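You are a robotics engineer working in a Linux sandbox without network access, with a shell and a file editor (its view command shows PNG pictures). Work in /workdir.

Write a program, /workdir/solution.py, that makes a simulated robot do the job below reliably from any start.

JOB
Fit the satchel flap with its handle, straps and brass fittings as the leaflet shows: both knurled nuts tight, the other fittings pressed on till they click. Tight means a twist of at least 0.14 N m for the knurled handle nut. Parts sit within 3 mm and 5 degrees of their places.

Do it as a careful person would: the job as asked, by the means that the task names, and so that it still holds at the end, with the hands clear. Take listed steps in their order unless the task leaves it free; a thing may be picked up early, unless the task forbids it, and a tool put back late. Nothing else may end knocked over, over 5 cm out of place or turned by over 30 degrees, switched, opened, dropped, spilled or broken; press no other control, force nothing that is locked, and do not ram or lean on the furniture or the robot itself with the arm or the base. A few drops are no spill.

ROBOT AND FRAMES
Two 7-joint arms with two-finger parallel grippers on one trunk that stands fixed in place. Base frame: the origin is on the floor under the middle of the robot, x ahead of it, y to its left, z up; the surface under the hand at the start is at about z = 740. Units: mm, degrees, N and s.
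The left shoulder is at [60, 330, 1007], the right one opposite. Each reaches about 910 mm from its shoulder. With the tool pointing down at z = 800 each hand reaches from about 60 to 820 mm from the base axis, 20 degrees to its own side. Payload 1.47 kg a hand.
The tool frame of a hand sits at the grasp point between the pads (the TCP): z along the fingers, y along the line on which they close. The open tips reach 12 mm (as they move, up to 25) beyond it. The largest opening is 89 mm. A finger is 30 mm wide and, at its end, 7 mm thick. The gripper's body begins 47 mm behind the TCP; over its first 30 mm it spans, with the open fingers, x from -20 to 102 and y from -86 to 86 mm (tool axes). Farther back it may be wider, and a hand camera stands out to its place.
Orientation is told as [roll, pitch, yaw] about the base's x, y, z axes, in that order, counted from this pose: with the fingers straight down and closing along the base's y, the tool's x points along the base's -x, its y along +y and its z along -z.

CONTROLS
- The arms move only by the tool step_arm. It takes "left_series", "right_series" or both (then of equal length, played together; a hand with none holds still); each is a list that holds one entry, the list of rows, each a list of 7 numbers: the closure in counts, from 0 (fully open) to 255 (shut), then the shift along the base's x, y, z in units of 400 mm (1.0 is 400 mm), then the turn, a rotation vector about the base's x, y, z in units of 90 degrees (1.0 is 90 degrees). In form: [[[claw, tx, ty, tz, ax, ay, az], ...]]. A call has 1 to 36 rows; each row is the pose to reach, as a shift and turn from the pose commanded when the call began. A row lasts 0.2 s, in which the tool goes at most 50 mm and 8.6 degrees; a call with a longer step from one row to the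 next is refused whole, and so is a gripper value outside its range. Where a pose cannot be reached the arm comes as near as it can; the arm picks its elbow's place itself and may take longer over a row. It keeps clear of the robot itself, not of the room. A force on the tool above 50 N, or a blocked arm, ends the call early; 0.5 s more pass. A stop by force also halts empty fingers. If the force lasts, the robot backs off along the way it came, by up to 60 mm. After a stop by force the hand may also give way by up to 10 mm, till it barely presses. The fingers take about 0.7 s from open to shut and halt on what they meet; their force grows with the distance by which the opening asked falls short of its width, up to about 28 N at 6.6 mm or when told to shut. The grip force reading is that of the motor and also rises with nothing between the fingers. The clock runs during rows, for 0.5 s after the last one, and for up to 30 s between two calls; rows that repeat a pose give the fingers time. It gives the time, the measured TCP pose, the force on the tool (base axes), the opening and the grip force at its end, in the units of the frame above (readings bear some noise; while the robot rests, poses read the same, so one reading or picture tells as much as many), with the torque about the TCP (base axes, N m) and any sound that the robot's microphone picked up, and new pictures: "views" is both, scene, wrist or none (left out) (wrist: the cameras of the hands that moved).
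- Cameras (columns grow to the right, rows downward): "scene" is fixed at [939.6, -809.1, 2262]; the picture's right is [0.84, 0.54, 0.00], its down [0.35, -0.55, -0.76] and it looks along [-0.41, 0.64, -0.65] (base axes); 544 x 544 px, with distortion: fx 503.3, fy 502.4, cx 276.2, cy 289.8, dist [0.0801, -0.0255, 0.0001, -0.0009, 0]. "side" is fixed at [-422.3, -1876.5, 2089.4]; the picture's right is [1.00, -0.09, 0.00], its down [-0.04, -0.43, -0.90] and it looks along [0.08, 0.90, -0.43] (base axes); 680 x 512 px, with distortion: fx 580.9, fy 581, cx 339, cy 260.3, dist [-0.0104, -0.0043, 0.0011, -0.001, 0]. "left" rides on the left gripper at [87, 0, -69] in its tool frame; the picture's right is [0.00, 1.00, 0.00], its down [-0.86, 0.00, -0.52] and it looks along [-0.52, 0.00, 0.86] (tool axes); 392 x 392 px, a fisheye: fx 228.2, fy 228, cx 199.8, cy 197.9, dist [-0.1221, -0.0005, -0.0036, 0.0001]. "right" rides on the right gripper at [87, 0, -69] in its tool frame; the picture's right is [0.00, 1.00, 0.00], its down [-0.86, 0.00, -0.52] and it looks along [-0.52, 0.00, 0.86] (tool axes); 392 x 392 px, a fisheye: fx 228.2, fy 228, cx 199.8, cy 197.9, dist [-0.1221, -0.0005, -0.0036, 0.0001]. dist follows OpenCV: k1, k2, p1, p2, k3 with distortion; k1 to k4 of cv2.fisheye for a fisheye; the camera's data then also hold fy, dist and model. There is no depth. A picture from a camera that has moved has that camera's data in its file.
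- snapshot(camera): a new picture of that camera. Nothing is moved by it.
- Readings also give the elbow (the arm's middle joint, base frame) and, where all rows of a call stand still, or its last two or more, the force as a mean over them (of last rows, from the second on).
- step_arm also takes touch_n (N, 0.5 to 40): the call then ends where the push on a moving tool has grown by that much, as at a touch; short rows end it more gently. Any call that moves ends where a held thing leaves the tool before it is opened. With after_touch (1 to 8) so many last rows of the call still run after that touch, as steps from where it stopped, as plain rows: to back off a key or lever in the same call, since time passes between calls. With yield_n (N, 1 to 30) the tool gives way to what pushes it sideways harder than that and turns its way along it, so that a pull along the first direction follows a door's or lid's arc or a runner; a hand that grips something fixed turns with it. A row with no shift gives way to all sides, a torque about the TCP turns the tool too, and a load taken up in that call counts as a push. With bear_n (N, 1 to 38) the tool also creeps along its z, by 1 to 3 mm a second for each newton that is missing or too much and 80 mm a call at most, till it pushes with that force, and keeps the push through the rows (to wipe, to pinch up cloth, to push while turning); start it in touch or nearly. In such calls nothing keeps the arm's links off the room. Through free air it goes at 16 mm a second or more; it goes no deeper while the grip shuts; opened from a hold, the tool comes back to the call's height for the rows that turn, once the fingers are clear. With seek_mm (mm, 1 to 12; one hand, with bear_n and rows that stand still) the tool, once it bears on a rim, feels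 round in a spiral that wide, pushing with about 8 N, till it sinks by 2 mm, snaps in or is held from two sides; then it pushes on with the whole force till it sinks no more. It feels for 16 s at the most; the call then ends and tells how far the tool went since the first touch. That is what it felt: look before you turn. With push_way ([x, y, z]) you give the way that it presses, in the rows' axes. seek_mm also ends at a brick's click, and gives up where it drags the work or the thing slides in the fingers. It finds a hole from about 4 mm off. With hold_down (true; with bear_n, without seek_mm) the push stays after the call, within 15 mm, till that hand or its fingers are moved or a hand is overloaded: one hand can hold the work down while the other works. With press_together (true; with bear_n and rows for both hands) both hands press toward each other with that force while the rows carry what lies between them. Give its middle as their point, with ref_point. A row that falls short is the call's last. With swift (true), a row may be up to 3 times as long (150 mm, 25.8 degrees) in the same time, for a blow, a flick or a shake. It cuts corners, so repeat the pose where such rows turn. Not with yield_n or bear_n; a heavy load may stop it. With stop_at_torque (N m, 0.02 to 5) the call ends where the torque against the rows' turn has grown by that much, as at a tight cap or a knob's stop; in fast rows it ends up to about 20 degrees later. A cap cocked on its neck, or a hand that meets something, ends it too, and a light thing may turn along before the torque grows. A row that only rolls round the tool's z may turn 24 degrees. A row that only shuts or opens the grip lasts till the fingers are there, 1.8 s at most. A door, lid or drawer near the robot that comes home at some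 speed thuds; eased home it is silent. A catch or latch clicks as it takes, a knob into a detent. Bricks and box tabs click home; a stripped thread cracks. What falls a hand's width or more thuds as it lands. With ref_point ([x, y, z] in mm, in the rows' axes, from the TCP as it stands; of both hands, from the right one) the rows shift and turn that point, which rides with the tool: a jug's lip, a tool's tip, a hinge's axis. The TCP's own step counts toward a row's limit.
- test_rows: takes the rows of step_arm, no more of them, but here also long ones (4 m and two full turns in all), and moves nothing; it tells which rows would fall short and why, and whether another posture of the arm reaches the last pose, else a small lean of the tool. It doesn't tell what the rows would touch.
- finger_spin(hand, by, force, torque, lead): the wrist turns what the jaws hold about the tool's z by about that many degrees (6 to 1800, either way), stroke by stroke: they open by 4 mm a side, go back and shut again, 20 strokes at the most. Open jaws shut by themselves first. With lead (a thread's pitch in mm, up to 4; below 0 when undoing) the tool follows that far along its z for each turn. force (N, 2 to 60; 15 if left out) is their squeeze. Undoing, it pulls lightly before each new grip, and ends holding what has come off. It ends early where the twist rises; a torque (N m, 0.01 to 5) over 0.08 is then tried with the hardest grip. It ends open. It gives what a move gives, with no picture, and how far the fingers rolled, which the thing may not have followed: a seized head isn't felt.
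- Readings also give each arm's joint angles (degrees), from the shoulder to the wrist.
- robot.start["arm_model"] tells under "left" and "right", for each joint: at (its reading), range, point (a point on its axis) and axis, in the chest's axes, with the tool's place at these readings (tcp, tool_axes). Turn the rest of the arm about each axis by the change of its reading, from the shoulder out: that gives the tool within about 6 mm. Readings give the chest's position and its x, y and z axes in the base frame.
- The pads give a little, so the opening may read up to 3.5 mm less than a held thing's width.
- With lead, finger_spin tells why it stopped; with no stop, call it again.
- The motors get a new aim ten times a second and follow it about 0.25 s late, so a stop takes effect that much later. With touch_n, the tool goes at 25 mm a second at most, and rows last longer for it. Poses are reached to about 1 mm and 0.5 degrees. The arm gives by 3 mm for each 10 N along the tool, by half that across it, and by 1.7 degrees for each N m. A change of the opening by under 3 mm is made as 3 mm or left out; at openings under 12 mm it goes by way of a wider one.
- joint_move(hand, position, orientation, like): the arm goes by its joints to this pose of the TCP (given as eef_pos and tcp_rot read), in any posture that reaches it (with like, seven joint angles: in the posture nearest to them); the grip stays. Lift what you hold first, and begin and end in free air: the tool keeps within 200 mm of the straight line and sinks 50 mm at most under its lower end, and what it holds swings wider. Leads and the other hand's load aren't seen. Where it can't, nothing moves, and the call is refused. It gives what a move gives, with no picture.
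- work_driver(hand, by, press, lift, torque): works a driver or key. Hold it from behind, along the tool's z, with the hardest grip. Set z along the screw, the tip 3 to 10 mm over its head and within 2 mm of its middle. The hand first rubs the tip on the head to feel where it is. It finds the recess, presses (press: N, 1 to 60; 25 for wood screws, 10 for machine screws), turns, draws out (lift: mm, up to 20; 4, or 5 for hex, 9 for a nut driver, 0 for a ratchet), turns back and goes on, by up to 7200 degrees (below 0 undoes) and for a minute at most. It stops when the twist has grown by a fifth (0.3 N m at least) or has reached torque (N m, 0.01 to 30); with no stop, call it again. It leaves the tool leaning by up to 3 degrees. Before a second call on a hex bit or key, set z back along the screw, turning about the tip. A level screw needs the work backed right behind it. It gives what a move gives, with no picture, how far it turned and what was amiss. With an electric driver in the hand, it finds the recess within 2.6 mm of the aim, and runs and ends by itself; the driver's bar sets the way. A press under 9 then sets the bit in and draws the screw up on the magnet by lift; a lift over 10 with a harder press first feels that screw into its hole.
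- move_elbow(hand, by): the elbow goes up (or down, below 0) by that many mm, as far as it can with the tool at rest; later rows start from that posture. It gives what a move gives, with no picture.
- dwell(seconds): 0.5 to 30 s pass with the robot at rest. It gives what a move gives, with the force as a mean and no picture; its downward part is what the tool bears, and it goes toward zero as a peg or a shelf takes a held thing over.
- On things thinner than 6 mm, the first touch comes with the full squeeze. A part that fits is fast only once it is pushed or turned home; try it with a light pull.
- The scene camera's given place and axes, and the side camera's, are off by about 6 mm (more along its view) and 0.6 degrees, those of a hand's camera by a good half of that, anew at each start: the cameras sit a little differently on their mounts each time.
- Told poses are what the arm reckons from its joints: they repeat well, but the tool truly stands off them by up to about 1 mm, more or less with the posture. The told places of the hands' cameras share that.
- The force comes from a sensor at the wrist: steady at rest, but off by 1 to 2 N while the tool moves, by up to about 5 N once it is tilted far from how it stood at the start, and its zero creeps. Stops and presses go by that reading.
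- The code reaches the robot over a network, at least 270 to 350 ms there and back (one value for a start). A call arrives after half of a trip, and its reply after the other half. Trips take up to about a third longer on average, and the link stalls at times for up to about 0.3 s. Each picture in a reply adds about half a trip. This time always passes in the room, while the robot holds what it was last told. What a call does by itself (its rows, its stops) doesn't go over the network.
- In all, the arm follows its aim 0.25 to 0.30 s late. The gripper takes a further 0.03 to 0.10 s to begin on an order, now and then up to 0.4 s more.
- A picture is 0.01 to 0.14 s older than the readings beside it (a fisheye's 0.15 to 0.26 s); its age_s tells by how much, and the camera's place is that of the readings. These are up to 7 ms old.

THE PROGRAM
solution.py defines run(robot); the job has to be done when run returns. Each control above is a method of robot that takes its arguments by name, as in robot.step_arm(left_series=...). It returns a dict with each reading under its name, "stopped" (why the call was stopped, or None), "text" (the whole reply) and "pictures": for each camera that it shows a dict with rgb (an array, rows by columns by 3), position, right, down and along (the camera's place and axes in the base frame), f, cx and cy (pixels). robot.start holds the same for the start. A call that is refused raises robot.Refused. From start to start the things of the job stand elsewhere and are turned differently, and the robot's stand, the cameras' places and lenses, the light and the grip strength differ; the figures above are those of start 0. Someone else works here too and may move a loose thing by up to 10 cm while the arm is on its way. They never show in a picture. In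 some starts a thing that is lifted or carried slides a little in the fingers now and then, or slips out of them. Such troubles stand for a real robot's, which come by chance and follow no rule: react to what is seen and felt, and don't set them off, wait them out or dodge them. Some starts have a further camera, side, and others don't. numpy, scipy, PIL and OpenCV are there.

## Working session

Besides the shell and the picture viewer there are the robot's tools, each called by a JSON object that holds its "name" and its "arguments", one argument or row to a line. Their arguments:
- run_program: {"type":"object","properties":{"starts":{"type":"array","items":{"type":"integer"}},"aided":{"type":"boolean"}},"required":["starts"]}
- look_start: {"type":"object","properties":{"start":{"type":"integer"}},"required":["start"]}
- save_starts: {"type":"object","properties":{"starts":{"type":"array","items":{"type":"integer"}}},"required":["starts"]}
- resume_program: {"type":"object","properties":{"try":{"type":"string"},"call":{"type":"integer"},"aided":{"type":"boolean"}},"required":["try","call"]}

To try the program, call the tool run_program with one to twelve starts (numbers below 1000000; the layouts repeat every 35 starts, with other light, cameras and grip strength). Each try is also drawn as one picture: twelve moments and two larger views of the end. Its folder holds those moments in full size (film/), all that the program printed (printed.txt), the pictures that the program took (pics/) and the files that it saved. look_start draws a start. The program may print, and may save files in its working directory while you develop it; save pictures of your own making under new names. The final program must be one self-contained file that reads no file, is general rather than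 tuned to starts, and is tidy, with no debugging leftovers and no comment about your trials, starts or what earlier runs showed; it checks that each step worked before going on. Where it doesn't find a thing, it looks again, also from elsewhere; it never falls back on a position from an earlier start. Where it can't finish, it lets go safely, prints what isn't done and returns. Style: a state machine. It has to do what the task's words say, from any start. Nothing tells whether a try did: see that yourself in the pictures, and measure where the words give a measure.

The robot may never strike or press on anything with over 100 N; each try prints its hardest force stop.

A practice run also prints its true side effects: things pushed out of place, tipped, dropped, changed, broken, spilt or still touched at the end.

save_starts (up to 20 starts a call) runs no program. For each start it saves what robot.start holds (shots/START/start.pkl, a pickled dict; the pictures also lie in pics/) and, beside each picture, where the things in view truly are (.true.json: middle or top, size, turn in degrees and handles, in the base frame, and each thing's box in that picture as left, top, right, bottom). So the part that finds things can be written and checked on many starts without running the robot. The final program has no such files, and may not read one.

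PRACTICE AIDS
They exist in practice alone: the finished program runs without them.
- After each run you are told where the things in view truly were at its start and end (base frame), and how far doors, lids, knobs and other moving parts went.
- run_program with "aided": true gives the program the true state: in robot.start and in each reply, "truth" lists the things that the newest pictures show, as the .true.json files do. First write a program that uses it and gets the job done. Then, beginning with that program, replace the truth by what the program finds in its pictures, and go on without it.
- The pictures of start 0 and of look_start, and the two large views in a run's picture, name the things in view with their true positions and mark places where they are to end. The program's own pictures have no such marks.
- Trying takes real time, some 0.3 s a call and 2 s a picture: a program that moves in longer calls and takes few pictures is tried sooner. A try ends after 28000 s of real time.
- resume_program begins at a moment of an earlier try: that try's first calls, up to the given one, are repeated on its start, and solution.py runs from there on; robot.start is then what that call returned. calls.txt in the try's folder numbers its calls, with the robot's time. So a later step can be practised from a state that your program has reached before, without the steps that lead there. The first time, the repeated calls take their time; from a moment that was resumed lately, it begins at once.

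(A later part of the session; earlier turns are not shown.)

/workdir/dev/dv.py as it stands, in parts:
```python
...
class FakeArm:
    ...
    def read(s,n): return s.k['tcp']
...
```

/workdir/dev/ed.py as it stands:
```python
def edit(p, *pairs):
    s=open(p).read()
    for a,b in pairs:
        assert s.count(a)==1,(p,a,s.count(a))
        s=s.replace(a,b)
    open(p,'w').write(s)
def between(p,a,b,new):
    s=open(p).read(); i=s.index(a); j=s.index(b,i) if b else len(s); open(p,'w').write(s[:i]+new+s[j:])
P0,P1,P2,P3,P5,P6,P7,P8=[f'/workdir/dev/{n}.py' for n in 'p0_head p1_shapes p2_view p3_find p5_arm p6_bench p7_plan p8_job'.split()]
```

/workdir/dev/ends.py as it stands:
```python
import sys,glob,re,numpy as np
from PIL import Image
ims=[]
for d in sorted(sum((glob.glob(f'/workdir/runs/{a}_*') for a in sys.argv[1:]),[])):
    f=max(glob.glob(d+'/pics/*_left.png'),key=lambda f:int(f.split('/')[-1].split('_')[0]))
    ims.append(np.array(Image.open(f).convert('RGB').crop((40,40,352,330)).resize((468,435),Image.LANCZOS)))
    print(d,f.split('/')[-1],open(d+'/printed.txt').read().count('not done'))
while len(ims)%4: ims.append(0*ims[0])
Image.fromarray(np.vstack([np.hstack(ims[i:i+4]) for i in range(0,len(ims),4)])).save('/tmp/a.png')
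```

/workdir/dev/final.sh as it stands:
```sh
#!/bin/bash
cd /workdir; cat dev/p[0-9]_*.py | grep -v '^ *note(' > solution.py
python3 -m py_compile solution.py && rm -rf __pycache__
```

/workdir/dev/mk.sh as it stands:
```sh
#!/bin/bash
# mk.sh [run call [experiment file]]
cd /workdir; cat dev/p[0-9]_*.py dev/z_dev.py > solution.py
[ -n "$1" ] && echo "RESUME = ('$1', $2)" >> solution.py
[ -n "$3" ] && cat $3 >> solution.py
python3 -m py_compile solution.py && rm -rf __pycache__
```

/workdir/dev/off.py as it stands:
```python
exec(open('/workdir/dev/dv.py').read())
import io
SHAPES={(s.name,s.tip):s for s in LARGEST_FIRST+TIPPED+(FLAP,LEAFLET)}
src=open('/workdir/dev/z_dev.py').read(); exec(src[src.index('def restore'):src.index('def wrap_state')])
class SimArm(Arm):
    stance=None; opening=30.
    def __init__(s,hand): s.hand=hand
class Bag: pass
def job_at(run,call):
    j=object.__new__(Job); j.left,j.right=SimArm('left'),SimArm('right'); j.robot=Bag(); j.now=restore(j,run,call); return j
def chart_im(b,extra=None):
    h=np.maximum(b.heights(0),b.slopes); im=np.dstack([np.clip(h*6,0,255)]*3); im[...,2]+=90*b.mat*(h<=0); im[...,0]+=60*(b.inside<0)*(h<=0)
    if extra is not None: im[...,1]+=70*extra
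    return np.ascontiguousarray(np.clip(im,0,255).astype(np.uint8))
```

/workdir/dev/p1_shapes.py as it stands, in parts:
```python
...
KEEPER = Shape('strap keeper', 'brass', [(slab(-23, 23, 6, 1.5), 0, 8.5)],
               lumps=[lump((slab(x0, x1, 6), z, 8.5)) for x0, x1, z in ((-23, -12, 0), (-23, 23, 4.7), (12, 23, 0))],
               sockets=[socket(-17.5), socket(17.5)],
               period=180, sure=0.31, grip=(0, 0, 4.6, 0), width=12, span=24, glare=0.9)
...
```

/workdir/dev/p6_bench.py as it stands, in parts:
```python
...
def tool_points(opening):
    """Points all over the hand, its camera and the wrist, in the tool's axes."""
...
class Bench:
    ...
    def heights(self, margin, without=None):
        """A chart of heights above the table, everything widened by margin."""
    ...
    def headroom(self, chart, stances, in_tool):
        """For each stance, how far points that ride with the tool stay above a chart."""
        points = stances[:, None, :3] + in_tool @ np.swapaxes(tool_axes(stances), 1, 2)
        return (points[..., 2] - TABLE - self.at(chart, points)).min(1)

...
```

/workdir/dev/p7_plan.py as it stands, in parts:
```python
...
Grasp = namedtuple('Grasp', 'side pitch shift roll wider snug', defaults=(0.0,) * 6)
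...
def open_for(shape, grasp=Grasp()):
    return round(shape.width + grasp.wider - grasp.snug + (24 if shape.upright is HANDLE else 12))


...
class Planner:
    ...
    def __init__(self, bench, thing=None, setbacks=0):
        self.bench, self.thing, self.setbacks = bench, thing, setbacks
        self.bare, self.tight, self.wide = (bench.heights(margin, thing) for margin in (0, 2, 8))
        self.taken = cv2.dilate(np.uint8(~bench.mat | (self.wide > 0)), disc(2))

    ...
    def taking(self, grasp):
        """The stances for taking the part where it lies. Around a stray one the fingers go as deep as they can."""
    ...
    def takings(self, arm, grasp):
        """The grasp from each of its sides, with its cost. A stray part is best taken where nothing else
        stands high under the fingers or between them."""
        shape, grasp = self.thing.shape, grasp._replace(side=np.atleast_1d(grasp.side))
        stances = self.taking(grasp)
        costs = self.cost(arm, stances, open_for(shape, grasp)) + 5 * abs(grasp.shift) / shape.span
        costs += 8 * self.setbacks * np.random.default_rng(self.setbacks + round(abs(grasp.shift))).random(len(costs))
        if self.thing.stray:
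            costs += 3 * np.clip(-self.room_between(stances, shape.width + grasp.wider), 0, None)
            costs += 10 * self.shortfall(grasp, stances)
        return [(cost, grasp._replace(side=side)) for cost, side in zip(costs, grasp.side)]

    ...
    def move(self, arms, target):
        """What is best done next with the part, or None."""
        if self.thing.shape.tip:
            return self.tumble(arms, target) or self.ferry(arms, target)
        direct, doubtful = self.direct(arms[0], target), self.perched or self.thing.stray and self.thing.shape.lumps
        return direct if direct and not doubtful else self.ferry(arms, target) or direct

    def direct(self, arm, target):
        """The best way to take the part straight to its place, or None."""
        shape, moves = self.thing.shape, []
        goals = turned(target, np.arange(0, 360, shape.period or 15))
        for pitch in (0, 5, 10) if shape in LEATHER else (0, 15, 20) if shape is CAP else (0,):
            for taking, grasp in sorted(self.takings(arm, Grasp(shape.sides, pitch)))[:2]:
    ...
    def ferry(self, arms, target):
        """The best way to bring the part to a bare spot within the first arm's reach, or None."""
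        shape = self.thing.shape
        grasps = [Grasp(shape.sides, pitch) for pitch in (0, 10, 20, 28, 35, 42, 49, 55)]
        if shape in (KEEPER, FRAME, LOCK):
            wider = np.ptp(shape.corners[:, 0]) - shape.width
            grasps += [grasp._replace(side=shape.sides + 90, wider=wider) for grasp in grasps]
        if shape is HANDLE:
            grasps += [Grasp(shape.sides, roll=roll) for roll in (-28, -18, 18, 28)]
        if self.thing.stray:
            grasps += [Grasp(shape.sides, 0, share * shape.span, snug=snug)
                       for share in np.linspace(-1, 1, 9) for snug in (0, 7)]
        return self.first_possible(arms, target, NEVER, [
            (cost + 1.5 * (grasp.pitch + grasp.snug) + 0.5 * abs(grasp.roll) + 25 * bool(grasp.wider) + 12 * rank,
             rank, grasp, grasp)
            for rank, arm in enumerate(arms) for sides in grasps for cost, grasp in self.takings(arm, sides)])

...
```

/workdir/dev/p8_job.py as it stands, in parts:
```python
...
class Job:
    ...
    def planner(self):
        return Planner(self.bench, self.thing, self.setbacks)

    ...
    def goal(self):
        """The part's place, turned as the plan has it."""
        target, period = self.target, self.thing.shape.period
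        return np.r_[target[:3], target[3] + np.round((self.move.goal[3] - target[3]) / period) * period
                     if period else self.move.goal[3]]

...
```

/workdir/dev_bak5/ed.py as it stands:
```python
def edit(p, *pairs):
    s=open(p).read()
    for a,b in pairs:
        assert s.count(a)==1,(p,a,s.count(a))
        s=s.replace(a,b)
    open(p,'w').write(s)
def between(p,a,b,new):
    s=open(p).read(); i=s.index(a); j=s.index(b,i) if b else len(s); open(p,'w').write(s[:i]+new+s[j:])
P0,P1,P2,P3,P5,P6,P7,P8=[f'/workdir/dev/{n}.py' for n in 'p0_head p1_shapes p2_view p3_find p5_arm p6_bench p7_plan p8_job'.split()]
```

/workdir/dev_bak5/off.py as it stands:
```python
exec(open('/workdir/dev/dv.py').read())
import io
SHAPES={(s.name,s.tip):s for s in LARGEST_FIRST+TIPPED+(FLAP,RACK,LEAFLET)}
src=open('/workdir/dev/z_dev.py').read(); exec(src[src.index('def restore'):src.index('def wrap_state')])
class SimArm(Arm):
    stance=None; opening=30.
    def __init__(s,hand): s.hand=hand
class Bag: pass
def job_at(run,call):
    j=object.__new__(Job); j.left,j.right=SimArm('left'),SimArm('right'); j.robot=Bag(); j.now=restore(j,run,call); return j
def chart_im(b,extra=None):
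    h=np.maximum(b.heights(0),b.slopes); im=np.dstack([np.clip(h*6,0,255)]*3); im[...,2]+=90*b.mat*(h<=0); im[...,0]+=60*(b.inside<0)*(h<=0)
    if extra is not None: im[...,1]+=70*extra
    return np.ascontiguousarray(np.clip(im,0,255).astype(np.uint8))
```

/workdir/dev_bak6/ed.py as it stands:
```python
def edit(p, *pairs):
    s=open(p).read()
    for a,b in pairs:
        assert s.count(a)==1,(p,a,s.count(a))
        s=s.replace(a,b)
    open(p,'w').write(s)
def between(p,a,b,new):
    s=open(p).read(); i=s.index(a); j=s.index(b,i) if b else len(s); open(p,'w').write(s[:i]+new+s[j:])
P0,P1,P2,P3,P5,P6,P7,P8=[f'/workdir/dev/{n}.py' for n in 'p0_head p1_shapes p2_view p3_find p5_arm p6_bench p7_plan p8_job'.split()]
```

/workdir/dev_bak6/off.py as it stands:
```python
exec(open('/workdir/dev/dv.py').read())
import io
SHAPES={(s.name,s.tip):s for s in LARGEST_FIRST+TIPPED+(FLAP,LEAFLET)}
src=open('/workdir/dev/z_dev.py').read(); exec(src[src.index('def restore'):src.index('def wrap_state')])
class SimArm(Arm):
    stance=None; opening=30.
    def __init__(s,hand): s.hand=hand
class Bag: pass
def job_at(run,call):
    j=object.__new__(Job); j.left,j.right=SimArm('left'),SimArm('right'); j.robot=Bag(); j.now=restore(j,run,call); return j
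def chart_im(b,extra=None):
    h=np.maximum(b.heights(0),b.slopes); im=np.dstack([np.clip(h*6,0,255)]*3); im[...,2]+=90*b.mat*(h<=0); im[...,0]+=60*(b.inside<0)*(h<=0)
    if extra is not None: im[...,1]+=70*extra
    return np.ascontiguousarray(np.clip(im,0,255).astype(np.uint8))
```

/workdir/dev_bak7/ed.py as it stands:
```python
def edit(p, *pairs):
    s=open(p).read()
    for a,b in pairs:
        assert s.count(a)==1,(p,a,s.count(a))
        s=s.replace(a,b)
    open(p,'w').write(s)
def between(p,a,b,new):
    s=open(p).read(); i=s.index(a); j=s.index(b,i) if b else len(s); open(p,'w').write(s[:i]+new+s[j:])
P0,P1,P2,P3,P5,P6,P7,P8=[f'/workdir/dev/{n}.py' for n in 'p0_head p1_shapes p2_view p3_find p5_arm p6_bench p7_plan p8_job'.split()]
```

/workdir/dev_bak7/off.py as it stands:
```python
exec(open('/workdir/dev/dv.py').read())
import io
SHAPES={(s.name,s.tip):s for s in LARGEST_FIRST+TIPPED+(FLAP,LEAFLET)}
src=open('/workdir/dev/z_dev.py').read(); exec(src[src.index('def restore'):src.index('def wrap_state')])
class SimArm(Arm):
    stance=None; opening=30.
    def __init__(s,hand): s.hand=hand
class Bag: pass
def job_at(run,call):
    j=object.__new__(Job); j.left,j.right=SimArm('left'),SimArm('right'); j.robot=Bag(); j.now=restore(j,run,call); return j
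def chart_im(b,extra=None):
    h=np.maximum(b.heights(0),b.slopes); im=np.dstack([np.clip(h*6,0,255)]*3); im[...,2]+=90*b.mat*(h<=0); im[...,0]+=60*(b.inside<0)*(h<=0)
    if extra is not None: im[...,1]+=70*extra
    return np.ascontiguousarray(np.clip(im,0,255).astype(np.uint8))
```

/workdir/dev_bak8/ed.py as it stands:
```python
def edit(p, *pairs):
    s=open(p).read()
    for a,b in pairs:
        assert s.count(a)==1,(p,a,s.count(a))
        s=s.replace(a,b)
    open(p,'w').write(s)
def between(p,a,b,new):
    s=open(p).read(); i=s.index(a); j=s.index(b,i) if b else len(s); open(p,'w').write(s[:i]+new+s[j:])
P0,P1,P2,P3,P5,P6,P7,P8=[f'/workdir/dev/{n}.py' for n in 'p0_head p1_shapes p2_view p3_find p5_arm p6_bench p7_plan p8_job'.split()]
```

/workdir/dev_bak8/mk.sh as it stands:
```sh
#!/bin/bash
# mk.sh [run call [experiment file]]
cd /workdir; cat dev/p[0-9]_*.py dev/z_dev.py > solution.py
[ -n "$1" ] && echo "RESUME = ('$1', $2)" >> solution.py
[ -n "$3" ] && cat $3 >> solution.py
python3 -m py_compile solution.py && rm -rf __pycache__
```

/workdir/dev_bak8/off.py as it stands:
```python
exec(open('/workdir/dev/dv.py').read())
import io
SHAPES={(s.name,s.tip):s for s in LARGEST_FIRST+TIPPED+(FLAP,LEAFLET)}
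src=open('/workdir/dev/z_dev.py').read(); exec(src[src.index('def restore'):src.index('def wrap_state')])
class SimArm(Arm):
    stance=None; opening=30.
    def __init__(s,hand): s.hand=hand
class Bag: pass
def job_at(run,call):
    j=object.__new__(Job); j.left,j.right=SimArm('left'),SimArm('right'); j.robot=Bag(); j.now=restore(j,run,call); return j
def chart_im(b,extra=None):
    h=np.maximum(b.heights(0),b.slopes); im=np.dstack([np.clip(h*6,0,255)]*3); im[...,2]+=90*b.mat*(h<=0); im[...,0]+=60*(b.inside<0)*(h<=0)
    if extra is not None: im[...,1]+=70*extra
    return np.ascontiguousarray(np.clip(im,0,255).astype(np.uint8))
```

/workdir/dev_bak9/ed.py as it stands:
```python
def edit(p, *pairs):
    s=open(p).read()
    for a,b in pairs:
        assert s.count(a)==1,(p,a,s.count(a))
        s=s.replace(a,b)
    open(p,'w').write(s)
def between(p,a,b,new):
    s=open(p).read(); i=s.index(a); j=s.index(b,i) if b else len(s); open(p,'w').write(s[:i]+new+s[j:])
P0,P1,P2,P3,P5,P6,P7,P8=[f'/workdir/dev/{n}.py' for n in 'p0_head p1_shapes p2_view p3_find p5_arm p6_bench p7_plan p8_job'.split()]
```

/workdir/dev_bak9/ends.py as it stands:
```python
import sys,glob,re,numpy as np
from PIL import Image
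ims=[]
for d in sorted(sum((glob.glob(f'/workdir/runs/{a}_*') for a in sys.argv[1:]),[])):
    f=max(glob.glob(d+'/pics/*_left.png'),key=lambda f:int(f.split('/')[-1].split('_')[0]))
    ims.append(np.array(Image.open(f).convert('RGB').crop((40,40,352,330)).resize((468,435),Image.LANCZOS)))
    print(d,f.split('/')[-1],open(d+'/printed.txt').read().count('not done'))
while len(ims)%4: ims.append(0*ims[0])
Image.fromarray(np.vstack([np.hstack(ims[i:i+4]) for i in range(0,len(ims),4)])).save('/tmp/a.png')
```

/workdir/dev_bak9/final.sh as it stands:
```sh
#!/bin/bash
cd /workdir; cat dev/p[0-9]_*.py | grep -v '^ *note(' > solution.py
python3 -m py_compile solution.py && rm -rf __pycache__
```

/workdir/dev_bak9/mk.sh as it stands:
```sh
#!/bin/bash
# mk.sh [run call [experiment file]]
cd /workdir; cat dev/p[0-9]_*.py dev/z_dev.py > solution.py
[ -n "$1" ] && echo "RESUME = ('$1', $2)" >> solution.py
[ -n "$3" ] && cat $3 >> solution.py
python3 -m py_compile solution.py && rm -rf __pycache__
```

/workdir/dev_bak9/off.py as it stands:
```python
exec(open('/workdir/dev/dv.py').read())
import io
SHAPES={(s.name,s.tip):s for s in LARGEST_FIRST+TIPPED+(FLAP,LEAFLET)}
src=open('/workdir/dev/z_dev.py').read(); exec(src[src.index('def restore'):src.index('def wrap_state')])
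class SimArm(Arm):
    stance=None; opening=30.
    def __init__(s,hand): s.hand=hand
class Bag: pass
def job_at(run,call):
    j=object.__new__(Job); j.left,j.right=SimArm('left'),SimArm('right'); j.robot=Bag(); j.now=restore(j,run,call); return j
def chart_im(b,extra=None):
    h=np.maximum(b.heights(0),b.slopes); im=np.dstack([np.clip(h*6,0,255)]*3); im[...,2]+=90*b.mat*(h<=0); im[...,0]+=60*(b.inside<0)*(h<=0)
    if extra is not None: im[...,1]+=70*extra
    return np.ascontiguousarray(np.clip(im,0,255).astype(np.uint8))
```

```bash
cd /workdir; python3 - <<'E'
exec(open('/workdir/dev/ed.py').read())
edit(P7,("""        direct, doubtful = self.direct(arms[0], target), self.perched or self.thing.stray and self.thing.shape.lumps
        return direct if direct and not doubtful else self.ferry(arms, target) or direct
""","""        direct, doubtful = self.direct(arms[0], target), self.perched or self.thing.stray and self.thing.shape.lumps
        return direct if direct and not (doubtful or self.grazes(direct.grasp)) else self.ferry(arms, target) or direct

    def grazes(self, grasp):
        \"\"\"Whether a finger would come down on something that stands close beside the part.\"\"\"
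        points = tool_points(open_for(self.thing.shape, grasp))
        return self.bench.headroom(self.tight, self.taking(grasp)[None], points)[0] < -5
"""),
("""            grasps += [grasp._replace(side=shape.sides + 90, wider=wider) for grasp in grasps]
""","""            grasps += [grasp._replace(side=shape.sides + 90, wider=wider)
                       for grasp in grasps + [Grasp(shift=-8), Grasp(shift=8)]]
"""),
("""            (cost + 1.5 * (grasp.pitch + grasp.snug) + 0.5 * abs(grasp.roll) + 25 * bool(grasp.wider) + 12 * rank,
             rank, grasp, grasp)
""","""            (cost + 1.5 * (grasp.pitch + grasp.snug) + 0.5 * abs(grasp.roll) + 12 * rank
             + 25 * bool(grasp.wider) / (1 + self.setbacks), rank, grasp, grasp)
"""))
E
cat dev/dv.py; cat > /tmp/g2.py <<'E'
exec(open('/workdir/dev/off.py').read())
for call in (59,67,76,85):
    j=job_at('059_start26',call)
    p=j.planner(); m=p.move((j.left,j.right),j.target); print(call,j.now,j.setbacks,round(m.cost),m.arm.hand,m.grasp,m.goal.round())
E
python3 /tmp/g2.py
```

```text
import sys; sys.path.insert(0,"/workdir/dev")
import glob,json,pickle,time
import numpy as np
from PIL import Image
np.set_printoptions(suppress=True,linewidth=170,precision=2)
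exec(''.join(open(f).read() for f in sorted(glob.glob('/workdir/dev/p[0-9]_*.py'))))
def note(*a): pass
class FakeArm:
    def __init__(s,k,balance,mount):
        s.k=k; s.axes=k['axes']; s.opening=k['opening']; s.balance=balance; s.mount=np.array(mount,float)
        x=s.axes[:,0]; s.stance=np.r_[k['tcp'],bearing(x),np.degrees(np.arcsin(x[2])),0]
    def read(s,n): return s.k['tcp']
def mk(k,balance,mount=np.zeros(6)): return View(k['pic'],FakeArm(k,balance,mount))
def survey(run):
    K=pickle.load(open(f'/workdir/runs/{run}/survey.pkl','rb')); b=white_balance(K[0]['pic']['rgb'])
    return [mk(k,b) for k in K[2:]]
def draw(v,items,zoom=4,box=None,gain=1.3,mask=True):
    im=np.clip(v.rgb*gain,0,255)
    if mask: im[v.clear==0]+=np.array([0,30,60])
    im=cv2.resize(np.clip(im,0,255).astype(np.uint8),None,fx=zoom,fy=zoom,interpolation=cv2.INTER_CUBIC)
    al=[]
    for sh,pose in items:
        P=sh.edges(local(pose,v.eye))[0] if sh.rims else sh.probes[:,:2].reshape(-1,3)
        uv=(v.project(carry(pose,P))+.5)*zoom-.5; al.append(uv)
        for u in uv: cv2.circle(im,(int(round(u[0]*8)),int(round(u[1]*8))),6,(0,255,255),-1,cv2.LINE_AA,3)
    if isinstance(box,str):
        al=np.vstack(al); a=np.clip(al.min(0)-8*zoom,0,None).astype(int); b=(al.max(0)+8*zoom).astype(int); im=im[a[1]:b[1],a[0]:b[0]]
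    elif box is not None: im=im[box[1]*zoom:box[3]*zoom,box[0]*zoom:box[2]*zoom]
    return im
def sheet(ims,width=1900,out='/tmp/a.png'):
    rows=[[]];w=0
    for i in ims:
        if i.size==0: continue
        if i.shape[1]>width: i=i[:,:width]
        if w+i.shape[1]>width: rows.append([]);w=0
        rows[-1].append(i);w+=i.shape[1]+3
    o=[]
    for r in rows:
        H=max(i.shape[0] for i in r); a=np.hstack([np.pad(i,((0,H-i.shape[0]+3),(0,3),(0,0))) for i in r]); o.append(a)
    W=max(a.shape[1] for a in o)
    Image.fromarray(np.vstack([np.pad(a,((0,0),(0,W-a.shape[1]),(0,0))) for a in o])).save(out)
def load(run):
    d=(glob.glob(f'/workdir/runs/{run}') or sorted(glob.glob(f'/workdir/runs/{run}*')))[-1]; K=[]
    with open(d+'/views.pkl','rb') as f:
        while True:
            try: K.append(pickle.load(f))
            except EOFError: break
    return K
def vk(k,mount=None): return mk(k,k['balance'],k['mount'] if mount is None else mount)
SH={s.name:s for s in LARGEST_FIRST}
59 approach 0 32 left Grasp(side=np.int64(270), pitch=0, shift=0.0, roll=0.0, wider=np.float64(34.0), snug=0.0) [579.  95. 740.  60.]
67 approach 1 25 left Grasp(side=np.int64(180), pitch=0, shift=np.float64(24.0), roll=0.0, wider=0.0, snug=7) [565.  95. 740. 160.]
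76 approach 2 20 left Grasp(side=np.int64(270), pitch=0, shift=0.0, roll=0.0, wider=np.float64(34.0), snug=0.0) [565.  81. 740.  80.]
85 approach 3 19 left Grasp(side=np.int64(270), pitch=0, shift=0.0, roll=0.0, wider=np.float64(34.0), snug=0.0) [551.  95. 740.  60.]
```

```bash
cd /workdir; python3 - <<'E'
exec(open('/workdir/dev/ed.py').read())
edit(P7,("""        self.bare, self.tight, self.wide = (bench.heights(margin, thing) for margin in (0, 2, 8))
""","""        self.bare, self.tight, self.close, self.wide = (bench.heights(margin, thing) for margin in (0, 2, 6, 8))
"""),
("""        costs += 8 * self.setbacks * np.random""","""        costs += np.clip(-self.bench.headroom(self.close, stances, tool_points(open_for(shape, grasp))), 0, 10)
        costs += 8 * self.setbacks * np.random"""))
E
python3 /tmp/g2.py
```

```text
59 approach 0 39 left Grasp(side=np.int64(270), pitch=0, shift=0.0, roll=0.0, wider=np.float64(34.0), snug=0.0) [579.  95. 740.  60.]
67 approach 1 34 left Grasp(side=np.int64(270), pitch=0, shift=0.0, roll=0.0, wider=np.float64(34.0), snug=0.0) [579.  67. 740.  60.]
76 approach 2 27 left Grasp(side=np.int64(270), pitch=0, shift=0.0, roll=0.0, wider=np.float64(34.0), snug=0.0) [565.  81. 740.  80.]
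85 approach 3 26 left Grasp(side=np.int64(270), pitch=0, shift=0.0, roll=0.0, wider=np.float64(34.0), snug=0.0) [551.  95. 740.  60.]
```

```bash
cd /workdir; cat > /tmp/g2.py <<'E'
exec(open('/workdir/dev/off.py').read())
j=job_at('059_start26',59); p=j.planner()
for sh in (-8,0,8):
    g=Grasp(KEEPER.sides+90,0,sh,wider=34.)
    st=p.taking(g)
    print(sh,[(round(c),int(x.side)) for c,x in p.takings(j.left,g)],[j.bench.headroom(ch,st,tool_points(open_for(KEEPER,g))) for ch in (p.tight,p.close,p.wide)], st[:,:4].round())
E
python3 /tmp/g2.py
```

```text
-8 [(139, 90), (20, 270)] [array([-7.19,  4.81]), array([-7.19, -9.19]), array([-7.19, -9.19])] [[610. 101. 767. 180.]
 [594. 101. 767. 360.]]
0 [(29, 90), (14, 270)] [array([6.81, 6.81]), array([-7.19, -7.19]), array([-7.19, -7.19])] [[602. 101. 767. 180.]
 [602. 101. 767. 360.]]
8 [(35, 90), (124, 270)] [array([ 4.81, -7.19]), array([-9.19, -7.19]), array([-9.19, -7.19])] [[594. 101. 767. 180.]
 [610. 101. 767. 360.]]
```

```bash
cd /workdir; cat dev/mkr.sh; dev/mk.sh 059_start26 59
```

```text
#!/bin/bash
# mkr.sh run:call ... : one build that resumes any of them (told apart by the time)
cd /workdir; cat dev/p[0-9]_*.py dev/z_dev.py dev/x_one.py > solution.py
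python3 - "$@" >> solution.py <<'P'
import sys,re
T={}
for a in sys.argv[1:]:
    r,c=a.split(':'); T[float(re.findall(rf'call {c} t (\d+)',open(f'/workdir/runs/{r}/log.txt').read())[0])]=(r,int(c))
print(f"_run = run\ndef run(robot):\n    global RESUME\n    T = {T}; RESUME = T[min(T, key=lambda t: abs(t - robot.start['time']))]\n    _run(robot)")
P
python3 -m py_compile solution.py && rm -rf __pycache__
```

{"name": "resume_program", "arguments": {
  "try": "059_start26",
  "call": 59
}}

```text
start 26: the program ran to its end; ended at 260 s after 34 calls; force stops 0; side effects: none; picture: runs/060_start26/film.png
truly, at the start (base frame, mm): satchel flap middle [587.0, 338.0, 753.0], turned -92.0 degrees; handle bar middle [480.0, 563.0, 756.0], turned 16.0 degrees; pointed strap middle [464.0, 621.0, 756.0], turned -74.0 degrees; pointed strap middle [447.0, 679.0, 756.0], turned -74.0 degrees; ring tab middle [646.0, 104.0, 758.0], turned 4.0 degrees; ring tab middle [650.0, 44.0, 758.0], turned 4.0 degrees; rolled handle middle [412.0, 319.0, 765.0], turned 97.0 degrees; knurled handle nut middle [566.0, 146.0, 748.0], turned -150.0 degrees; strap keeper middle [757.0, -74.0, 744.0], turned 1.0 degrees; knurled handle nut middle [374.0, 14.0, 748.0], turned -102.0 degrees; strap keeper middle [602.0, 103.0, 744.0], turned -90.0 degrees; rivet cap middle [451.0, 157.0, 745.0], turned -72.0 degrees; rivet cap middle [450.0, 120.0, 745.0], turned 172.0 degrees; rivet cap middle [404.0, 462.0, 745.0], turned -137.0 degrees; rivet cap middle [483.0, -142.0, 745.0], turned 28.0 degrees; rivet cap middle [508.0, 114.0, 745.0], turned 166.0 degrees
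truly, at the end (base frame, mm): satchel flap middle [586.0, 339.0, 753.0], turned -92.0 degrees; handle bar middle [656.0, 336.0, 747.0], turned 88.0 degrees; pointed strap middle [464.0, 621.0, 756.0], turned -74.0 degrees; pointed strap middle [447.0, 679.0, 756.0], turned -74.0 degrees; ring tab middle [651.0, 222.0, 753.0], turned -92.0 degrees; ring tab middle [661.0, 451.0, 753.0], turned 88.0 degrees; rolled handle middle [412.0, 319.0, 765.0], turned 97.0 degrees; knurled handle nut middle [566.0, 146.0, 748.0], turned -150.0 degrees; strap keeper middle [757.0, -74.0, 744.0], turned 1.0 degrees; knurled handle nut middle [374.0, 14.0, 748.0], turned -102.0 degrees; strap keeper middle [511.0, 257.0, 750.0], turned 88.0 degrees; rivet cap middle [826.0, 118.0, 745.0], turned -25.0 degrees; rivet cap middle [404.0, 462.0, 745.0], turned -137.0 degrees; rivet cap middle [483.0, -142.0, 745.0], turned 28.0 degrees; rivet cap middle [508.0, 114.0, 745.0], turned 166.0 degrees; oval turn lock middle [554.0, 4.0, 749.0], turned -21.0 degrees
```

```bash
cd /workdir; dev/final.sh; cp solution.py dev/final_v2.txt; diff dev/final_v1.txt solution.py; awk 'length>120' solution.py
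```

```text
369c369,370
<     return np.exp(np.clip(MAT_TINT - np.median(tone - tone[:, 1:2], 0), -0.05, 0.05))
---
>     errors = np.vstack([MAT_TINT - tone + tone[:, 1:2], np.zeros(3)])
>     return np.exp(np.median(errors[np.linalg.norm(errors, axis=1) < 0.3], 0))
712c713
<         self.balance = white_balance(robot.start['pictures'][hand]['rgb'])
---
>         self.balance = None         # the camera's colour gains, first told from its first picture of the bench
907c908,911
<         return View(self.reply['pictures'][self.hand], self)
---
>         picture = self.reply['pictures'][self.hand]
>         if self.balance is None:
>             self.balance = white_balance(picture['rgb'])
>         return View(picture, self)
1143c1147
<         self.bare, self.tight, self.wide = (bench.heights(margin, thing) for margin in (0, 2, 8))
---
>         self.bare, self.tight, self.close, self.wide = (bench.heights(margin, thing) for margin in (0, 2, 6, 8))
1202a1207
>         costs += np.clip(-self.bench.headroom(self.close, stances, tool_points(open_for(shape, grasp))), 0, 10)
1241c1246,1251
<         return direct if direct and not doubtful else self.ferry(arms, target) or direct
---
>         return direct if direct and not (doubtful or self.grazes(direct.grasp)) else self.ferry(arms, target) or direct
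> 
>     def grazes(self, grasp):
>         """Whether a finger would come down on something that stands close beside the part."""
>         points = tool_points(open_for(self.thing.shape, grasp))
>         return self.bench.headroom(self.tight, self.taking(grasp)[None], points)[0] < -5
1260c1270,1271
<             grasps += [grasp._replace(side=shape.sides + 90, wider=wider) for grasp in grasps]
---
>             grasps += [grasp._replace(side=shape.sides + 90, wider=wider)
>                        for grasp in grasps + [Grasp(shift=-8), Grasp(shift=8)]]
1267,1268c1278,1279
<             (cost + 1.5 * (grasp.pitch + grasp.snug) + 0.5 * abs(grasp.roll) + 25 * bool(grasp.wider) + 12 * rank,
<              rank, grasp, grasp)
---
>             (cost + 1.5 * (grasp.pitch + grasp.snug) + 0.5 * abs(grasp.roll) + 12 * rank
>              + 25 * bool(grasp.wider) / (1 + self.setbacks), rank, grasp, grasp)
1601,1602c1612,1617
<         self.bench.find_leaflets(self.views)
<         self.bench.find_parts([self.bench.shade(view) for view in self.views], self.todo)
---
>         bench, first = self.bench, not self.bench.homes
>         bench.find_leaflets(self.views)
>         bench.find_parts([bench.shade(view) for view in self.views], self.todo)
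>         if first and len(bench.loose) < len(self.todo) and self.setbacks < 3:
>             bench.homes = []
>             raise Trouble('some of the parts are not to be seen')
```

{"name": "run_program", "arguments": {
  "starts": [30,31,32,33,34,2000,2002,2007]
}}

```text
start 30: the program ran to its end; ended at 1256 s after 559 calls; force stops 0; side effects: none; picture: runs/061_start30/film.png
truly, at the start (base frame, mm): satchel flap middle [664.0, 203.0, 753.0], turned -91.0 degrees; handle bar middle [635.0, 478.0, 756.0], turned 9.0 degrees; pointed strap middle [627.0, 537.0, 756.0], turned -81.0 degrees; pointed strap middle [618.0, 596.0, 756.0], turned -81.0 degrees; ring tab middle [647.0, 6.0, 758.0], turned -2.0 degrees; ring tab middle [645.0, -54.0, 758.0], turned -2.0 degrees; rolled handle middle [480.0, 80.0, 765.0], turned -95.0 degrees; knurled handle nut middle [423.0, -114.0, 748.0], turned -60.0 degrees; strap keeper middle [848.0, -87.0, 744.0], turned -122.0 degrees; knurled handle nut middle [504.0, -47.0, 748.0], turned 75.0 degrees; strap keeper middle [802.0, -29.0, 744.0], turned 74.0 degrees; rivet cap middle [464.0, -146.0, 745.0], turned 52.0 degrees; rivet cap middle [435.0, -200.0, 745.0], turned 82.0 degrees; rivet cap middle [754.0, -137.0, 745.0], turned 81.0 degrees; oval turn lock middle [535.0, -125.0, 749.0], turned -124.0 degrees; name card frame middle [708.0, -207.0, 744.0], turned 104.0 degrees
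truly, at the end (base frame, mm): satchel flap middle [662.0, 208.0, 753.0], turned -91.0 degrees; handle bar middle [732.0, 207.0, 747.0], turned -91.0 degrees; pointed strap middle [602.0, 124.0, 747.0], turned -91.0 degrees; pointed strap middle [605.0, 293.0, 747.0], turned -90.0 degrees; ring tab middle [730.0, 93.0, 753.0], turned -91.0 degrees; ring tab middle [734.0, 321.0, 753.0], turned 89.0 degrees; rolled handle middle [732.0, 207.0, 778.0], turned -91.0 degrees; knurled handle nut middle [730.0, 121.0, 765.0], turned 39.0 degrees; strap keeper middle [591.0, 294.0, 750.0], turned -91.0 degrees; knurled handle nut middle [733.0, 293.0, 765.0], turned 176.0 degrees; strap keeper middle [588.0, 124.0, 750.0], turned 90.0 degrees; rivet cap middle [734.0, 325.0, 758.0], turned -174.0 degrees; rivet cap middle [730.0, 89.0, 758.0], turned 30.0 degrees; rivet cap middle [668.0, 293.0, 754.0], turned -34.0 degrees; rivet cap middle [628.0, 124.0, 754.0], turned 131.0 degrees; rivet cap middle [665.0, 123.0, 754.0], turned 127.0 degrees

start 31: the program ran to its end; ended at 1206 s after 520 calls; force stops 0; side effects: none; picture: runs/061_start31/film.png
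truly, at the start (base frame, mm): satchel flap middle [651.0, 232.0, 753.0], turned -86.0 degrees; handle bar middle [611.0, 461.0, 756.0], turned 10.0 degrees; pointed strap middle [603.0, 521.0, 756.0], turned -80.0 degrees; pointed strap middle [593.0, 580.0, 756.0], turned -80.0 degrees; ring tab middle [718.0, 22.0, 758.0], turned -12.0 degrees; ring tab middle [706.0, -37.0, 758.0], turned -12.0 degrees; rolled handle middle [425.0, 252.0, 765.0], turned -86.0 degrees; knurled handle nut middle [506.0, 47.0, 748.0], turned 142.0 degrees; strap keeper middle [689.0, -141.0, 744.0], turned -132.0 degrees; knurled handle nut middle [785.0, -66.0, 748.0], turned -174.0 degrees; strap keeper middle [518.0, -34.0, 744.0], turned 60.0 degrees; rivet cap middle [504.0, 107.0, 745.0], turned -122.0 degrees; rivet cap middle [497.0, 188.0, 745.0], turned -161.0 degrees; rivet cap middle [580.0, 0.0, 745.0], turned 2.0 degrees; rivet cap middle [631.0, 44.0, 745.0], turned 10.0 degrees; rivet cap middle [432.0, 86.0, 745.0], turned 155.0 degrees
truly, at the end (base frame, mm): satchel flap middle [653.0, 230.0, 753.0], turned -87.0 degrees; handle bar middle [723.0, 234.0, 747.0], turned -87.0 degrees; pointed strap middle [598.0, 143.0, 747.0], turned -87.0 degrees; pointed strap middle [590.0, 311.0, 747.0], turned -86.0 degrees; ring tab middle [728.0, 120.0, 753.0], turned -87.0 degrees; ring tab middle [717.0, 348.0, 753.0], turned 93.0 degrees; rolled handle middle [722.0, 234.0, 778.0], turned -87.0 degrees; knurled handle nut middle [727.0, 148.0, 765.0], turned -133.0 degrees; strap keeper middle [576.0, 312.0, 749.0], turned 93.0 degrees; knurled handle nut middle [718.0, 320.0, 765.0], turned -75.0 degrees; strap keeper middle [585.0, 142.0, 750.0], turned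 93.0 degrees; rivet cap middle [662.0, 146.0, 754.0], turned -105.0 degrees; rivet cap middle [717.0, 352.0, 758.0], turned -112.0 degrees; rivet cap middle [625.0, 144.0, 754.0], turned 17.0 degrees; rivet cap middle [653.0, 316.0, 754.0], turned 41.0 degrees; rivet cap middle [729.0, 116.0, 758.0], turned 170.0 degrees
pick: the part slipped out of the fingers
pick: the fingers did not close on the strap keeper

start 32: the program ran to its end; ended at 1210 s after 521 calls; force stops 0; side effects: none; picture: runs/061_start32/film.png
truly, at the start (base frame, mm): satchel flap middle [630.0, 253.0, 753.0], turned -89.0 degrees; handle bar middle [609.0, 513.0, 756.0], turned 0.0 degrees; pointed strap middle [610.0, 573.0, 756.0], turned -90.0 degrees; pointed strap middle [611.0, 633.0, 756.0], turned -90.0 degrees; ring tab middle [697.0, 49.0, 758.0], turned 0.0 degrees; ring tab middle [697.0, -11.0, 758.0], turned 0.0 degrees; rolled handle middle [466.0, 380.0, 765.0], turned 92.0 degrees; knurled handle nut middle [482.0, 174.0, 748.0], turned -49.0 degrees; strap keeper middle [628.0, -76.0, 744.0], turned -30.0 degrees; knurled handle nut middle [850.0, -171.0, 748.0], turned -74.0 degrees; strap keeper middle [565.0, 33.0, 744.0], turned -140.0 degrees; rivet cap middle [485.0, 38.0, 745.0], turned -165.0 degrees; rivet cap middle [488.0, 109.0, 745.0], turned -7.0 degrees; rivet cap middle [513.0, -79.0, 745.0], turned 120.0 degrees; oval turn lock middle [513.0, -28.0, 749.0], turned -100.0 degrees; name card frame middle [532.0, -140.0, 744.0], turned -31.0 degrees
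truly, at the end (base frame, mm): satchel flap middle [631.0, 253.0, 753.0], turned -90.0 degrees; handle bar middle [701.0, 253.0, 747.0], turned -90.0 degrees; pointed strap middle [572.0, 167.0, 747.0], turned -90.0 degrees; pointed strap middle [572.0, 337.0, 747.0], turned -90.0 degrees; ring tab middle [701.0, 139.0, 753.0], turned -90.0 degrees; ring tab middle [701.0, 367.0, 753.0], turned 91.0 degrees; rolled handle middle [701.0, 253.0, 778.0], turned -90.0 degrees; knurled handle nut middle [701.0, 167.0, 765.0], turned 25.0 degrees; strap keeper middle [628.0, -76.0, 744.0], turned -30.0 degrees; knurled handle nut middle [701.0, 339.0, 765.0], turned -81.0 degrees; strap keeper middle [565.0, 33.0, 744.0], turned -140.0 degrees; rivet cap middle [846.0, 41.0, 745.0], turned 53.0 degrees; rivet cap middle [701.0, 135.0, 758.0], turned -125.0 degrees; oval turn lock middle [450.0, 21.0, 749.0], turned -112.0 degrees; name card frame middle [532.0, -140.0, 744.0], turned -31.0 degrees; strap rest middle [609.0, 573.0, 747.0], turned -90.0 degrees
pick: the fingers did not close on the ring tab
approach: the rivet cap is out of reach
approach: the rivet cap is out of reach
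approach: the rivet cap is out of reach
approach: the rivet cap is out of reach
approach: the rivet cap is out of reach
approach: the rivet cap is out of reach
approach: the rivet cap is out of reach
approach: the rivet cap is out of reach
approach: the rivet cap is out of reach
approach: the rivet cap is out of reach
approach: the rivet cap is out of reach
approach: the rivet cap is out of reach
approach: the rivet cap is out of reach
approach: the rivet cap is out of reach
approach: the rivet cap is out of reach
approach: the rivet cap is out of reach
not done: rivet cap
not done: strap keeper
not done: strap keeper
not done: name card frame
not done: oval turn lock

start 33: the program ran to its end; ended at 1157 s after 490 calls; force stops 0; side effects: none; picture: runs/061_start33/film.png
truly, at the start (base frame, mm): satchel flap middle [666.0, 261.0, 753.0], turned -92.0 degrees; handle bar middle [669.0, 493.0, 756.0], turned 21.0 degrees; pointed strap middle [648.0, 550.0, 756.0], turned -69.0 degrees; pointed strap middle [627.0, 606.0, 756.0], turned -69.0 degrees; ring tab middle [693.0, 58.0, 758.0], turned -7.0 degrees; ring tab middle [686.0, -1.0, 758.0], turned -7.0 degrees; rolled handle middle [467.0, 356.0, 765.0], turned -72.0 degrees; knurled handle nut middle [544.0, -58.0, 748.0], turned -65.0 degrees; strap keeper middle [654.0, -71.0, 744.0], turned 94.0 degrees; knurled handle nut middle [789.0, 66.0, 748.0], turned 3.0 degrees; strap keeper middle [423.0, 76.0, 744.0], turned 93.0 degrees; rivet cap middle [428.0, -222.0, 745.0], turned -37.0 degrees; rivet cap middle [462.0, 217.0, 745.0], turned 48.0 degrees; rivet cap middle [410.0, 233.0, 745.0], turned 3.0 degrees; rivet cap middle [794.0, -114.0, 745.0], turned 108.0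 degrees; rivet cap middle [597.0, 39.0, 745.0], turned -6.0 degrees
truly, at the end (base frame, mm): satchel flap middle [668.0, 260.0, 753.0], turned -94.0 degrees; handle bar middle [738.0, 255.0, 747.0], turned -94.0 degrees; pointed strap middle [603.0, 179.0, 747.0], turned -94.0 degrees; pointed strap middle [614.0, 348.0, 747.0], turned -93.0 degrees; ring tab middle [729.0, 141.0, 753.0], turned -94.0 degrees; ring tab middle [746.0, 369.0, 753.0], turned 86.0 degrees; rolled handle middle [737.0, 256.0, 778.0], turned -94.0 degrees; knurled handle nut middle [731.0, 170.0, 765.0], turned 42.0 degrees; strap keeper middle [602.0, 350.0, 750.0], turned 86.0 degrees; knurled handle nut middle [743.0, 341.0, 765.0], turned 119.0 degrees; strap keeper middle [590.0, 180.0, 750.0], turned 86.0 degrees; rivet cap middle [678.0, 345.0, 754.0], turned 151.0 degrees; rivet cap middle [630.0, 178.0, 754.0], turned 4.0 degrees; rivet cap middle [746.0, 373.0, 758.0], turned -135.0 degrees; rivet cap middle [729.0, 138.0, 758.0], turned 17.0 degrees; rivet cap middle [642.0, 347.0, 754.0], turned 135.0 degrees

start 34: the program ran to its end; ended at 1304 s after 550 calls; force stops 0; side effects: none; picture: runs/061_start34/film.png
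truly, at the start (base frame, mm): satchel flap middle [655.0, 289.0, 753.0], turned -90.0 degrees; handle bar middle [620.0, 523.0, 756.0], turned 9.0 degrees; pointed strap middle [611.0, 583.0, 756.0], turned -81.0 degrees; pointed strap middle [602.0, 642.0, 756.0], turned -81.0 degrees; ring tab middle [840.0, 74.0, 758.0], turned -24.0 degrees; ring tab middle [816.0, 19.0, 758.0], turned -24.0 degrees; rolled handle middle [443.0, 174.0, 765.0], turned -85.0 degrees; knurled handle nut middle [816.0, -117.0, 748.0], turned 127.0 degrees; strap keeper middle [531.0, -5.0, 744.0], turned 172.0 degrees; knurled handle nut middle [605.0, 69.0, 748.0], turned -61.0 degrees; strap keeper middle [515.0, 313.0, 744.0], turned 67.0 degrees; rivet cap middle [546.0, -58.0, 745.0], turned -27.0 degrees; rivet cap middle [455.0, -81.0, 745.0], turned -59.0 degrees; rivet cap middle [493.0, -177.0, 745.0], turned -98.0 degrees; oval turn lock middle [657.0, -27.0, 749.0], turned -14.0 degrees; name card frame middle [617.0, -140.0, 744.0], turned -92.0 degrees
truly, at the end (base frame, mm): satchel flap middle [657.0, 289.0, 753.0], turned -91.0 degrees; handle bar middle [727.0, 288.0, 747.0], turned -91.0 degrees; pointed strap middle [597.0, 206.0, 747.0], turned -91.0 degrees; pointed strap middle [601.0, 375.0, 747.0], turned -91.0 degrees; ring tab middle [730.0, 402.0, 753.0], turned 89.0 degrees; ring tab middle [724.0, 174.0, 753.0], turned -91.0 degrees; rolled handle middle [727.0, 288.0, 778.0], turned -91.0 degrees; knurled handle nut middle [729.0, 374.0, 765.0], turned -115.0 degrees; strap keeper middle [587.0, 376.0, 750.0], turned -91.0 degrees; knurled handle nut middle [725.0, 202.0, 765.0], turned 20.0 degrees; strap keeper middle [584.0, 206.0, 750.0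], turned -91.0 degrees; rivet cap middle [661.0, 204.0, 754.0], turned 5.0 degrees; rivet cap middle [725.0, 170.0, 758.0], turned -71.0 degrees; rivet cap middle [624.0, 205.0, 754.0], turned -129.0 degrees; rivet cap middle [730.0, 406.0, 758.0], turned -101.0 degrees; rivet cap middle [664.0, 374.0, 754.0], turned 159.0 degrees
pick: the fingers did not close on the rivet cap
align: the part slipped out of the fingers

start 2000: the program ran to its end; ended at 1060 s after 465 calls; force stops 0; side effects: none; picture: runs/061_start2000/film.png
truly, at the start (base frame, mm): satchel flap middle [546.0, 278.0, 753.0], turned -88.0 degrees; handle bar middle [511.0, 534.0, 756.0], turned -11.0 degrees; pointed strap middle [524.0, 592.0, 756.0], turned -101.0 degrees; pointed strap middle [535.0, 651.0, 756.0], turned -101.0 degrees; ring tab middle [611.0, 69.0, 758.0], turned 12.0 degrees; ring tab middle [624.0, 10.0, 758.0], turned 12.0 degrees; rolled handle middle [377.0, 321.0, 765.0], turned 92.0 degrees; knurled handle nut middle [456.0, 14.0, 748.0], turned -108.0 degrees; strap keeper middle [456.0, -135.0, 744.0], turned -7.0 degrees; knurled handle nut middle [431.0, -40.0, 748.0], turned 134.0 degrees; strap keeper middle [515.0, -183.0, 744.0], turned 139.0 degrees; rivet cap middle [324.0, 307.0, 745.0], turned -30.0 degrees; rivet cap middle [390.0, 104.0, 745.0], turned 8.0 degrees; rivet cap middle [391.0, 164.0, 745.0], turned 38.0 degrees; rivet cap middle [511.0, 54.0, 745.0], turned 131.0 degrees; rivet cap middle [486.0, -39.0, 745.0], turned 60.0 degrees
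truly, at the end (base frame, mm): satchel flap middle [548.0, 279.0, 753.0], turned -91.0 degrees; handle bar middle [618.0, 278.0, 747.0], turned -91.0 degrees; pointed strap middle [487.0, 194.0, 747.0], turned -91.0 degrees; pointed strap middle [491.0, 364.0, 747.0], turned -91.0 degrees; ring tab middle [616.0, 163.0, 753.0], turned -91.0 degrees; ring tab middle [621.0, 392.0, 753.0], turned 89.0 degrees; rolled handle middle [618.0, 278.0, 778.0], turned 89.0 degrees; knurled handle nut middle [616.0, 191.0, 765.0], turned -5.0 degrees; strap keeper middle [474.0, 195.0, 750.0], turned -91.0 degrees; knurled handle nut middle [620.0, 363.0, 765.0], turned -106.0 degrees; strap keeper middle [478.0, 365.0, 750.0], turned -91.0 degrees; rivet cap middle [616.0, 159.0, 758.0], turned 118.0 degrees; rivet cap middle [551.0, 194.0, 754.0], turned 82.0 degrees; rivet cap middle [620.0, 395.0, 758.0], turned 67.0 degrees; rivet cap middle [514.0, 194.0, 754.0], turned 143.0 degrees; rivet cap middle [518.0, 364.0, 754.0], turned 110.0 degrees

start 2002: the program ran to its end; ended at 1325 s after 573 calls; force stops 0; side effects: none; picture: runs/061_start2002/film.png
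truly, at the start (base frame, mm): satchel flap middle [590.0, 276.0, 753.0], turned 90.0 degrees; handle bar middle [547.0, 470.0, 756.0], turned 0.0 degrees; pointed strap middle [548.0, 530.0, 756.0], turned -90.0 degrees; pointed strap middle [547.0, 590.0, 756.0], turned -90.0 degrees; ring tab middle [828.0, 106.0, 758.0], turned 2.0 degrees; ring tab middle [831.0, 46.0, 758.0], turned 2.0 degrees; rolled handle middle [447.0, 262.0, 765.0], turned -88.0 degrees; knurled handle nut middle [725.0, 140.0, 748.0], turned 22.0 degrees; strap keeper middle [651.0, 41.0, 744.0], turned 170.0 degrees; knurled handle nut middle [681.0, -128.0, 748.0], turned 143.0 degrees; strap keeper middle [857.0, -36.0, 744.0], turned 44.0 degrees; rivet cap middle [642.0, 87.0, 745.0], turned 5.0 degrees; rivet cap middle [704.0, 60.0, 745.0], turned -16.0 degrees; rivet cap middle [435.0, 85.0, 745.0], turned -37.0 degrees; rivet cap middle [620.0, -240.0, 745.0], turned 69.0 degrees; rivet cap middle [397.0, 221.0, 745.0], turned 178.0 degrees
truly, at the end (base frame, mm): satchel flap middle [587.0, 275.0, 753.0], turned 91.0 degrees; handle bar middle [518.0, 274.0, 747.0], turned -89.0 degrees; pointed strap middle [646.0, 360.0, 747.0], turned 91.0 degrees; pointed strap middle [647.0, 191.0, 747.0], turned 91.0 degrees; ring tab middle [517.0, 388.0, 753.0], turned 90.0 degrees; ring tab middle [518.0, 160.0, 753.0], turned -89.0 degrees; rolled handle middle [518.0, 273.0, 778.0], turned -89.0 degrees; knurled handle nut middle [516.0, 360.0, 765.0], turned 18.0 degrees; strap keeper middle [658.0, 360.0, 750.0], turned -89.0 degrees; knurled handle nut middle [518.0, 188.0, 765.0], turned -136.0 degrees; strap keeper middle [660.0, 190.0, 750.0], turned 91.0 degrees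; rivet cap middle [618.0, 360.0, 754.0], turned 33.0 degrees; rivet cap middle [583.0, 190.0, 754.0], turned -16.0 degrees; rivet cap middle [518.0, 156.0, 758.0], turned -21.0 degrees; rivet cap middle [620.0, 190.0, 754.0], turned 99.0 degrees; rivet cap middle [516.0, 392.0, 758.0], turned 15.0 degrees
pick: the fingers did not close on the ring tab
align: the knurled handle nut has slid in the fingers

start 2007: the program ran to its end; ended at 1195 s after 505 calls; force stops 0; side effects: none; picture: runs/061_start2007/film.png
truly, at the start (base frame, mm): satchel flap middle [545.0, 197.0, 753.0], turned -99.0 degrees; handle bar middle [438.0, 435.0, 756.0], turned 15.0 degrees; pointed strap middle [424.0, 493.0, 756.0], turned -75.0 degrees; pointed strap middle [408.0, 551.0, 756.0], turned -75.0 degrees; ring tab middle [614.0, -20.0, 758.0], turned 0.0 degrees; ring tab middle [614.0, -80.0, 758.0], turned 0.0 degrees; rolled handle middle [355.0, 164.0, 765.0], turned 112.0 degrees; knurled handle nut middle [370.0, -82.0, 748.0], turned -47.0 degrees; strap keeper middle [410.0, -220.0, 744.0], turned -11.0 degrees; knurled handle nut middle [479.0, -149.0, 748.0], turned 27.0 degrees; strap keeper middle [489.0, -211.0, 744.0], turned -134.0 degrees; rivet cap middle [461.0, -78.0, 745.0], turned 46.0 degrees; rivet cap middle [369.0, -28.0, 745.0], turned -158.0 degrees; rivet cap middle [432.0, -9.0, 745.0], turned 50.0 degrees; oval turn lock middle [324.0, -223.0, 749.0], turned 32.0 degrees; name card frame middle [646.0, -160.0, 744.0], turned 61.0 degrees
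truly, at the end (base frame, mm): satchel flap middle [542.0, 197.0, 753.0], turned -101.0 degrees; handle bar middle [612.0, 184.0, 747.0], turned -101.0 degrees; pointed strap middle [469.0, 124.0, 747.0], turned -100.0 degrees; pointed strap middle [501.0, 290.0, 747.0], turned -100.0 degrees; ring tab middle [589.0, 72.0, 753.0], turned -101.0 degrees; ring tab middle [633.0, 296.0, 753.0], turned 79.0 degrees; rolled handle middle [611.0, 185.0, 778.0], turned 79.0 degrees; knurled handle nut middle [595.0, 99.0, 765.0], turned 61.0 degrees; strap keeper middle [456.0, 127.0, 750.0], turned -101.0 degrees; knurled handle nut middle [627.0, 268.0, 765.0], turned 117.0 degrees; strap keeper middle [487.0, 294.0, 750.0], turned 79.0 degrees; rivet cap middle [495.0, 119.0, 754.0], turned 66.0 degrees; rivet cap middle [589.0, 68.0, 758.0], turned 87.0 degrees; rivet cap middle [563.0, 279.0, 754.0], turned -74.0 degrees; rivet cap middle [531.0, 112.0, 754.0], turned -115.0 degrees; rivet cap middle [527.0, 286.0, 754.0], turned -34.0 degrees
align: the knurled handle nut has slid in the fingers
```

```bash
cd /workdir; python3 dev/ends.py 061; cp /tmp/a.png /tmp/ends.png; dev/mk.sh none 0 dev/x_list.py; cat dev/x_list.py
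```

```text
/workdir/runs/061_start2000 514_left.png 0
/workdir/runs/061_start2002 626_left.png 0
/workdir/runs/061_start2007 556_left.png 0
/workdir/runs/061_start30 613_left.png 0
/workdir/runs/061_start31 572_left.png 0
/workdir/runs/061_start32 574_left.png 5
/workdir/runs/061_start33 541_left.png 0
/workdir/runs/061_start34 603_left.png 0

def experiment(j): pass
```

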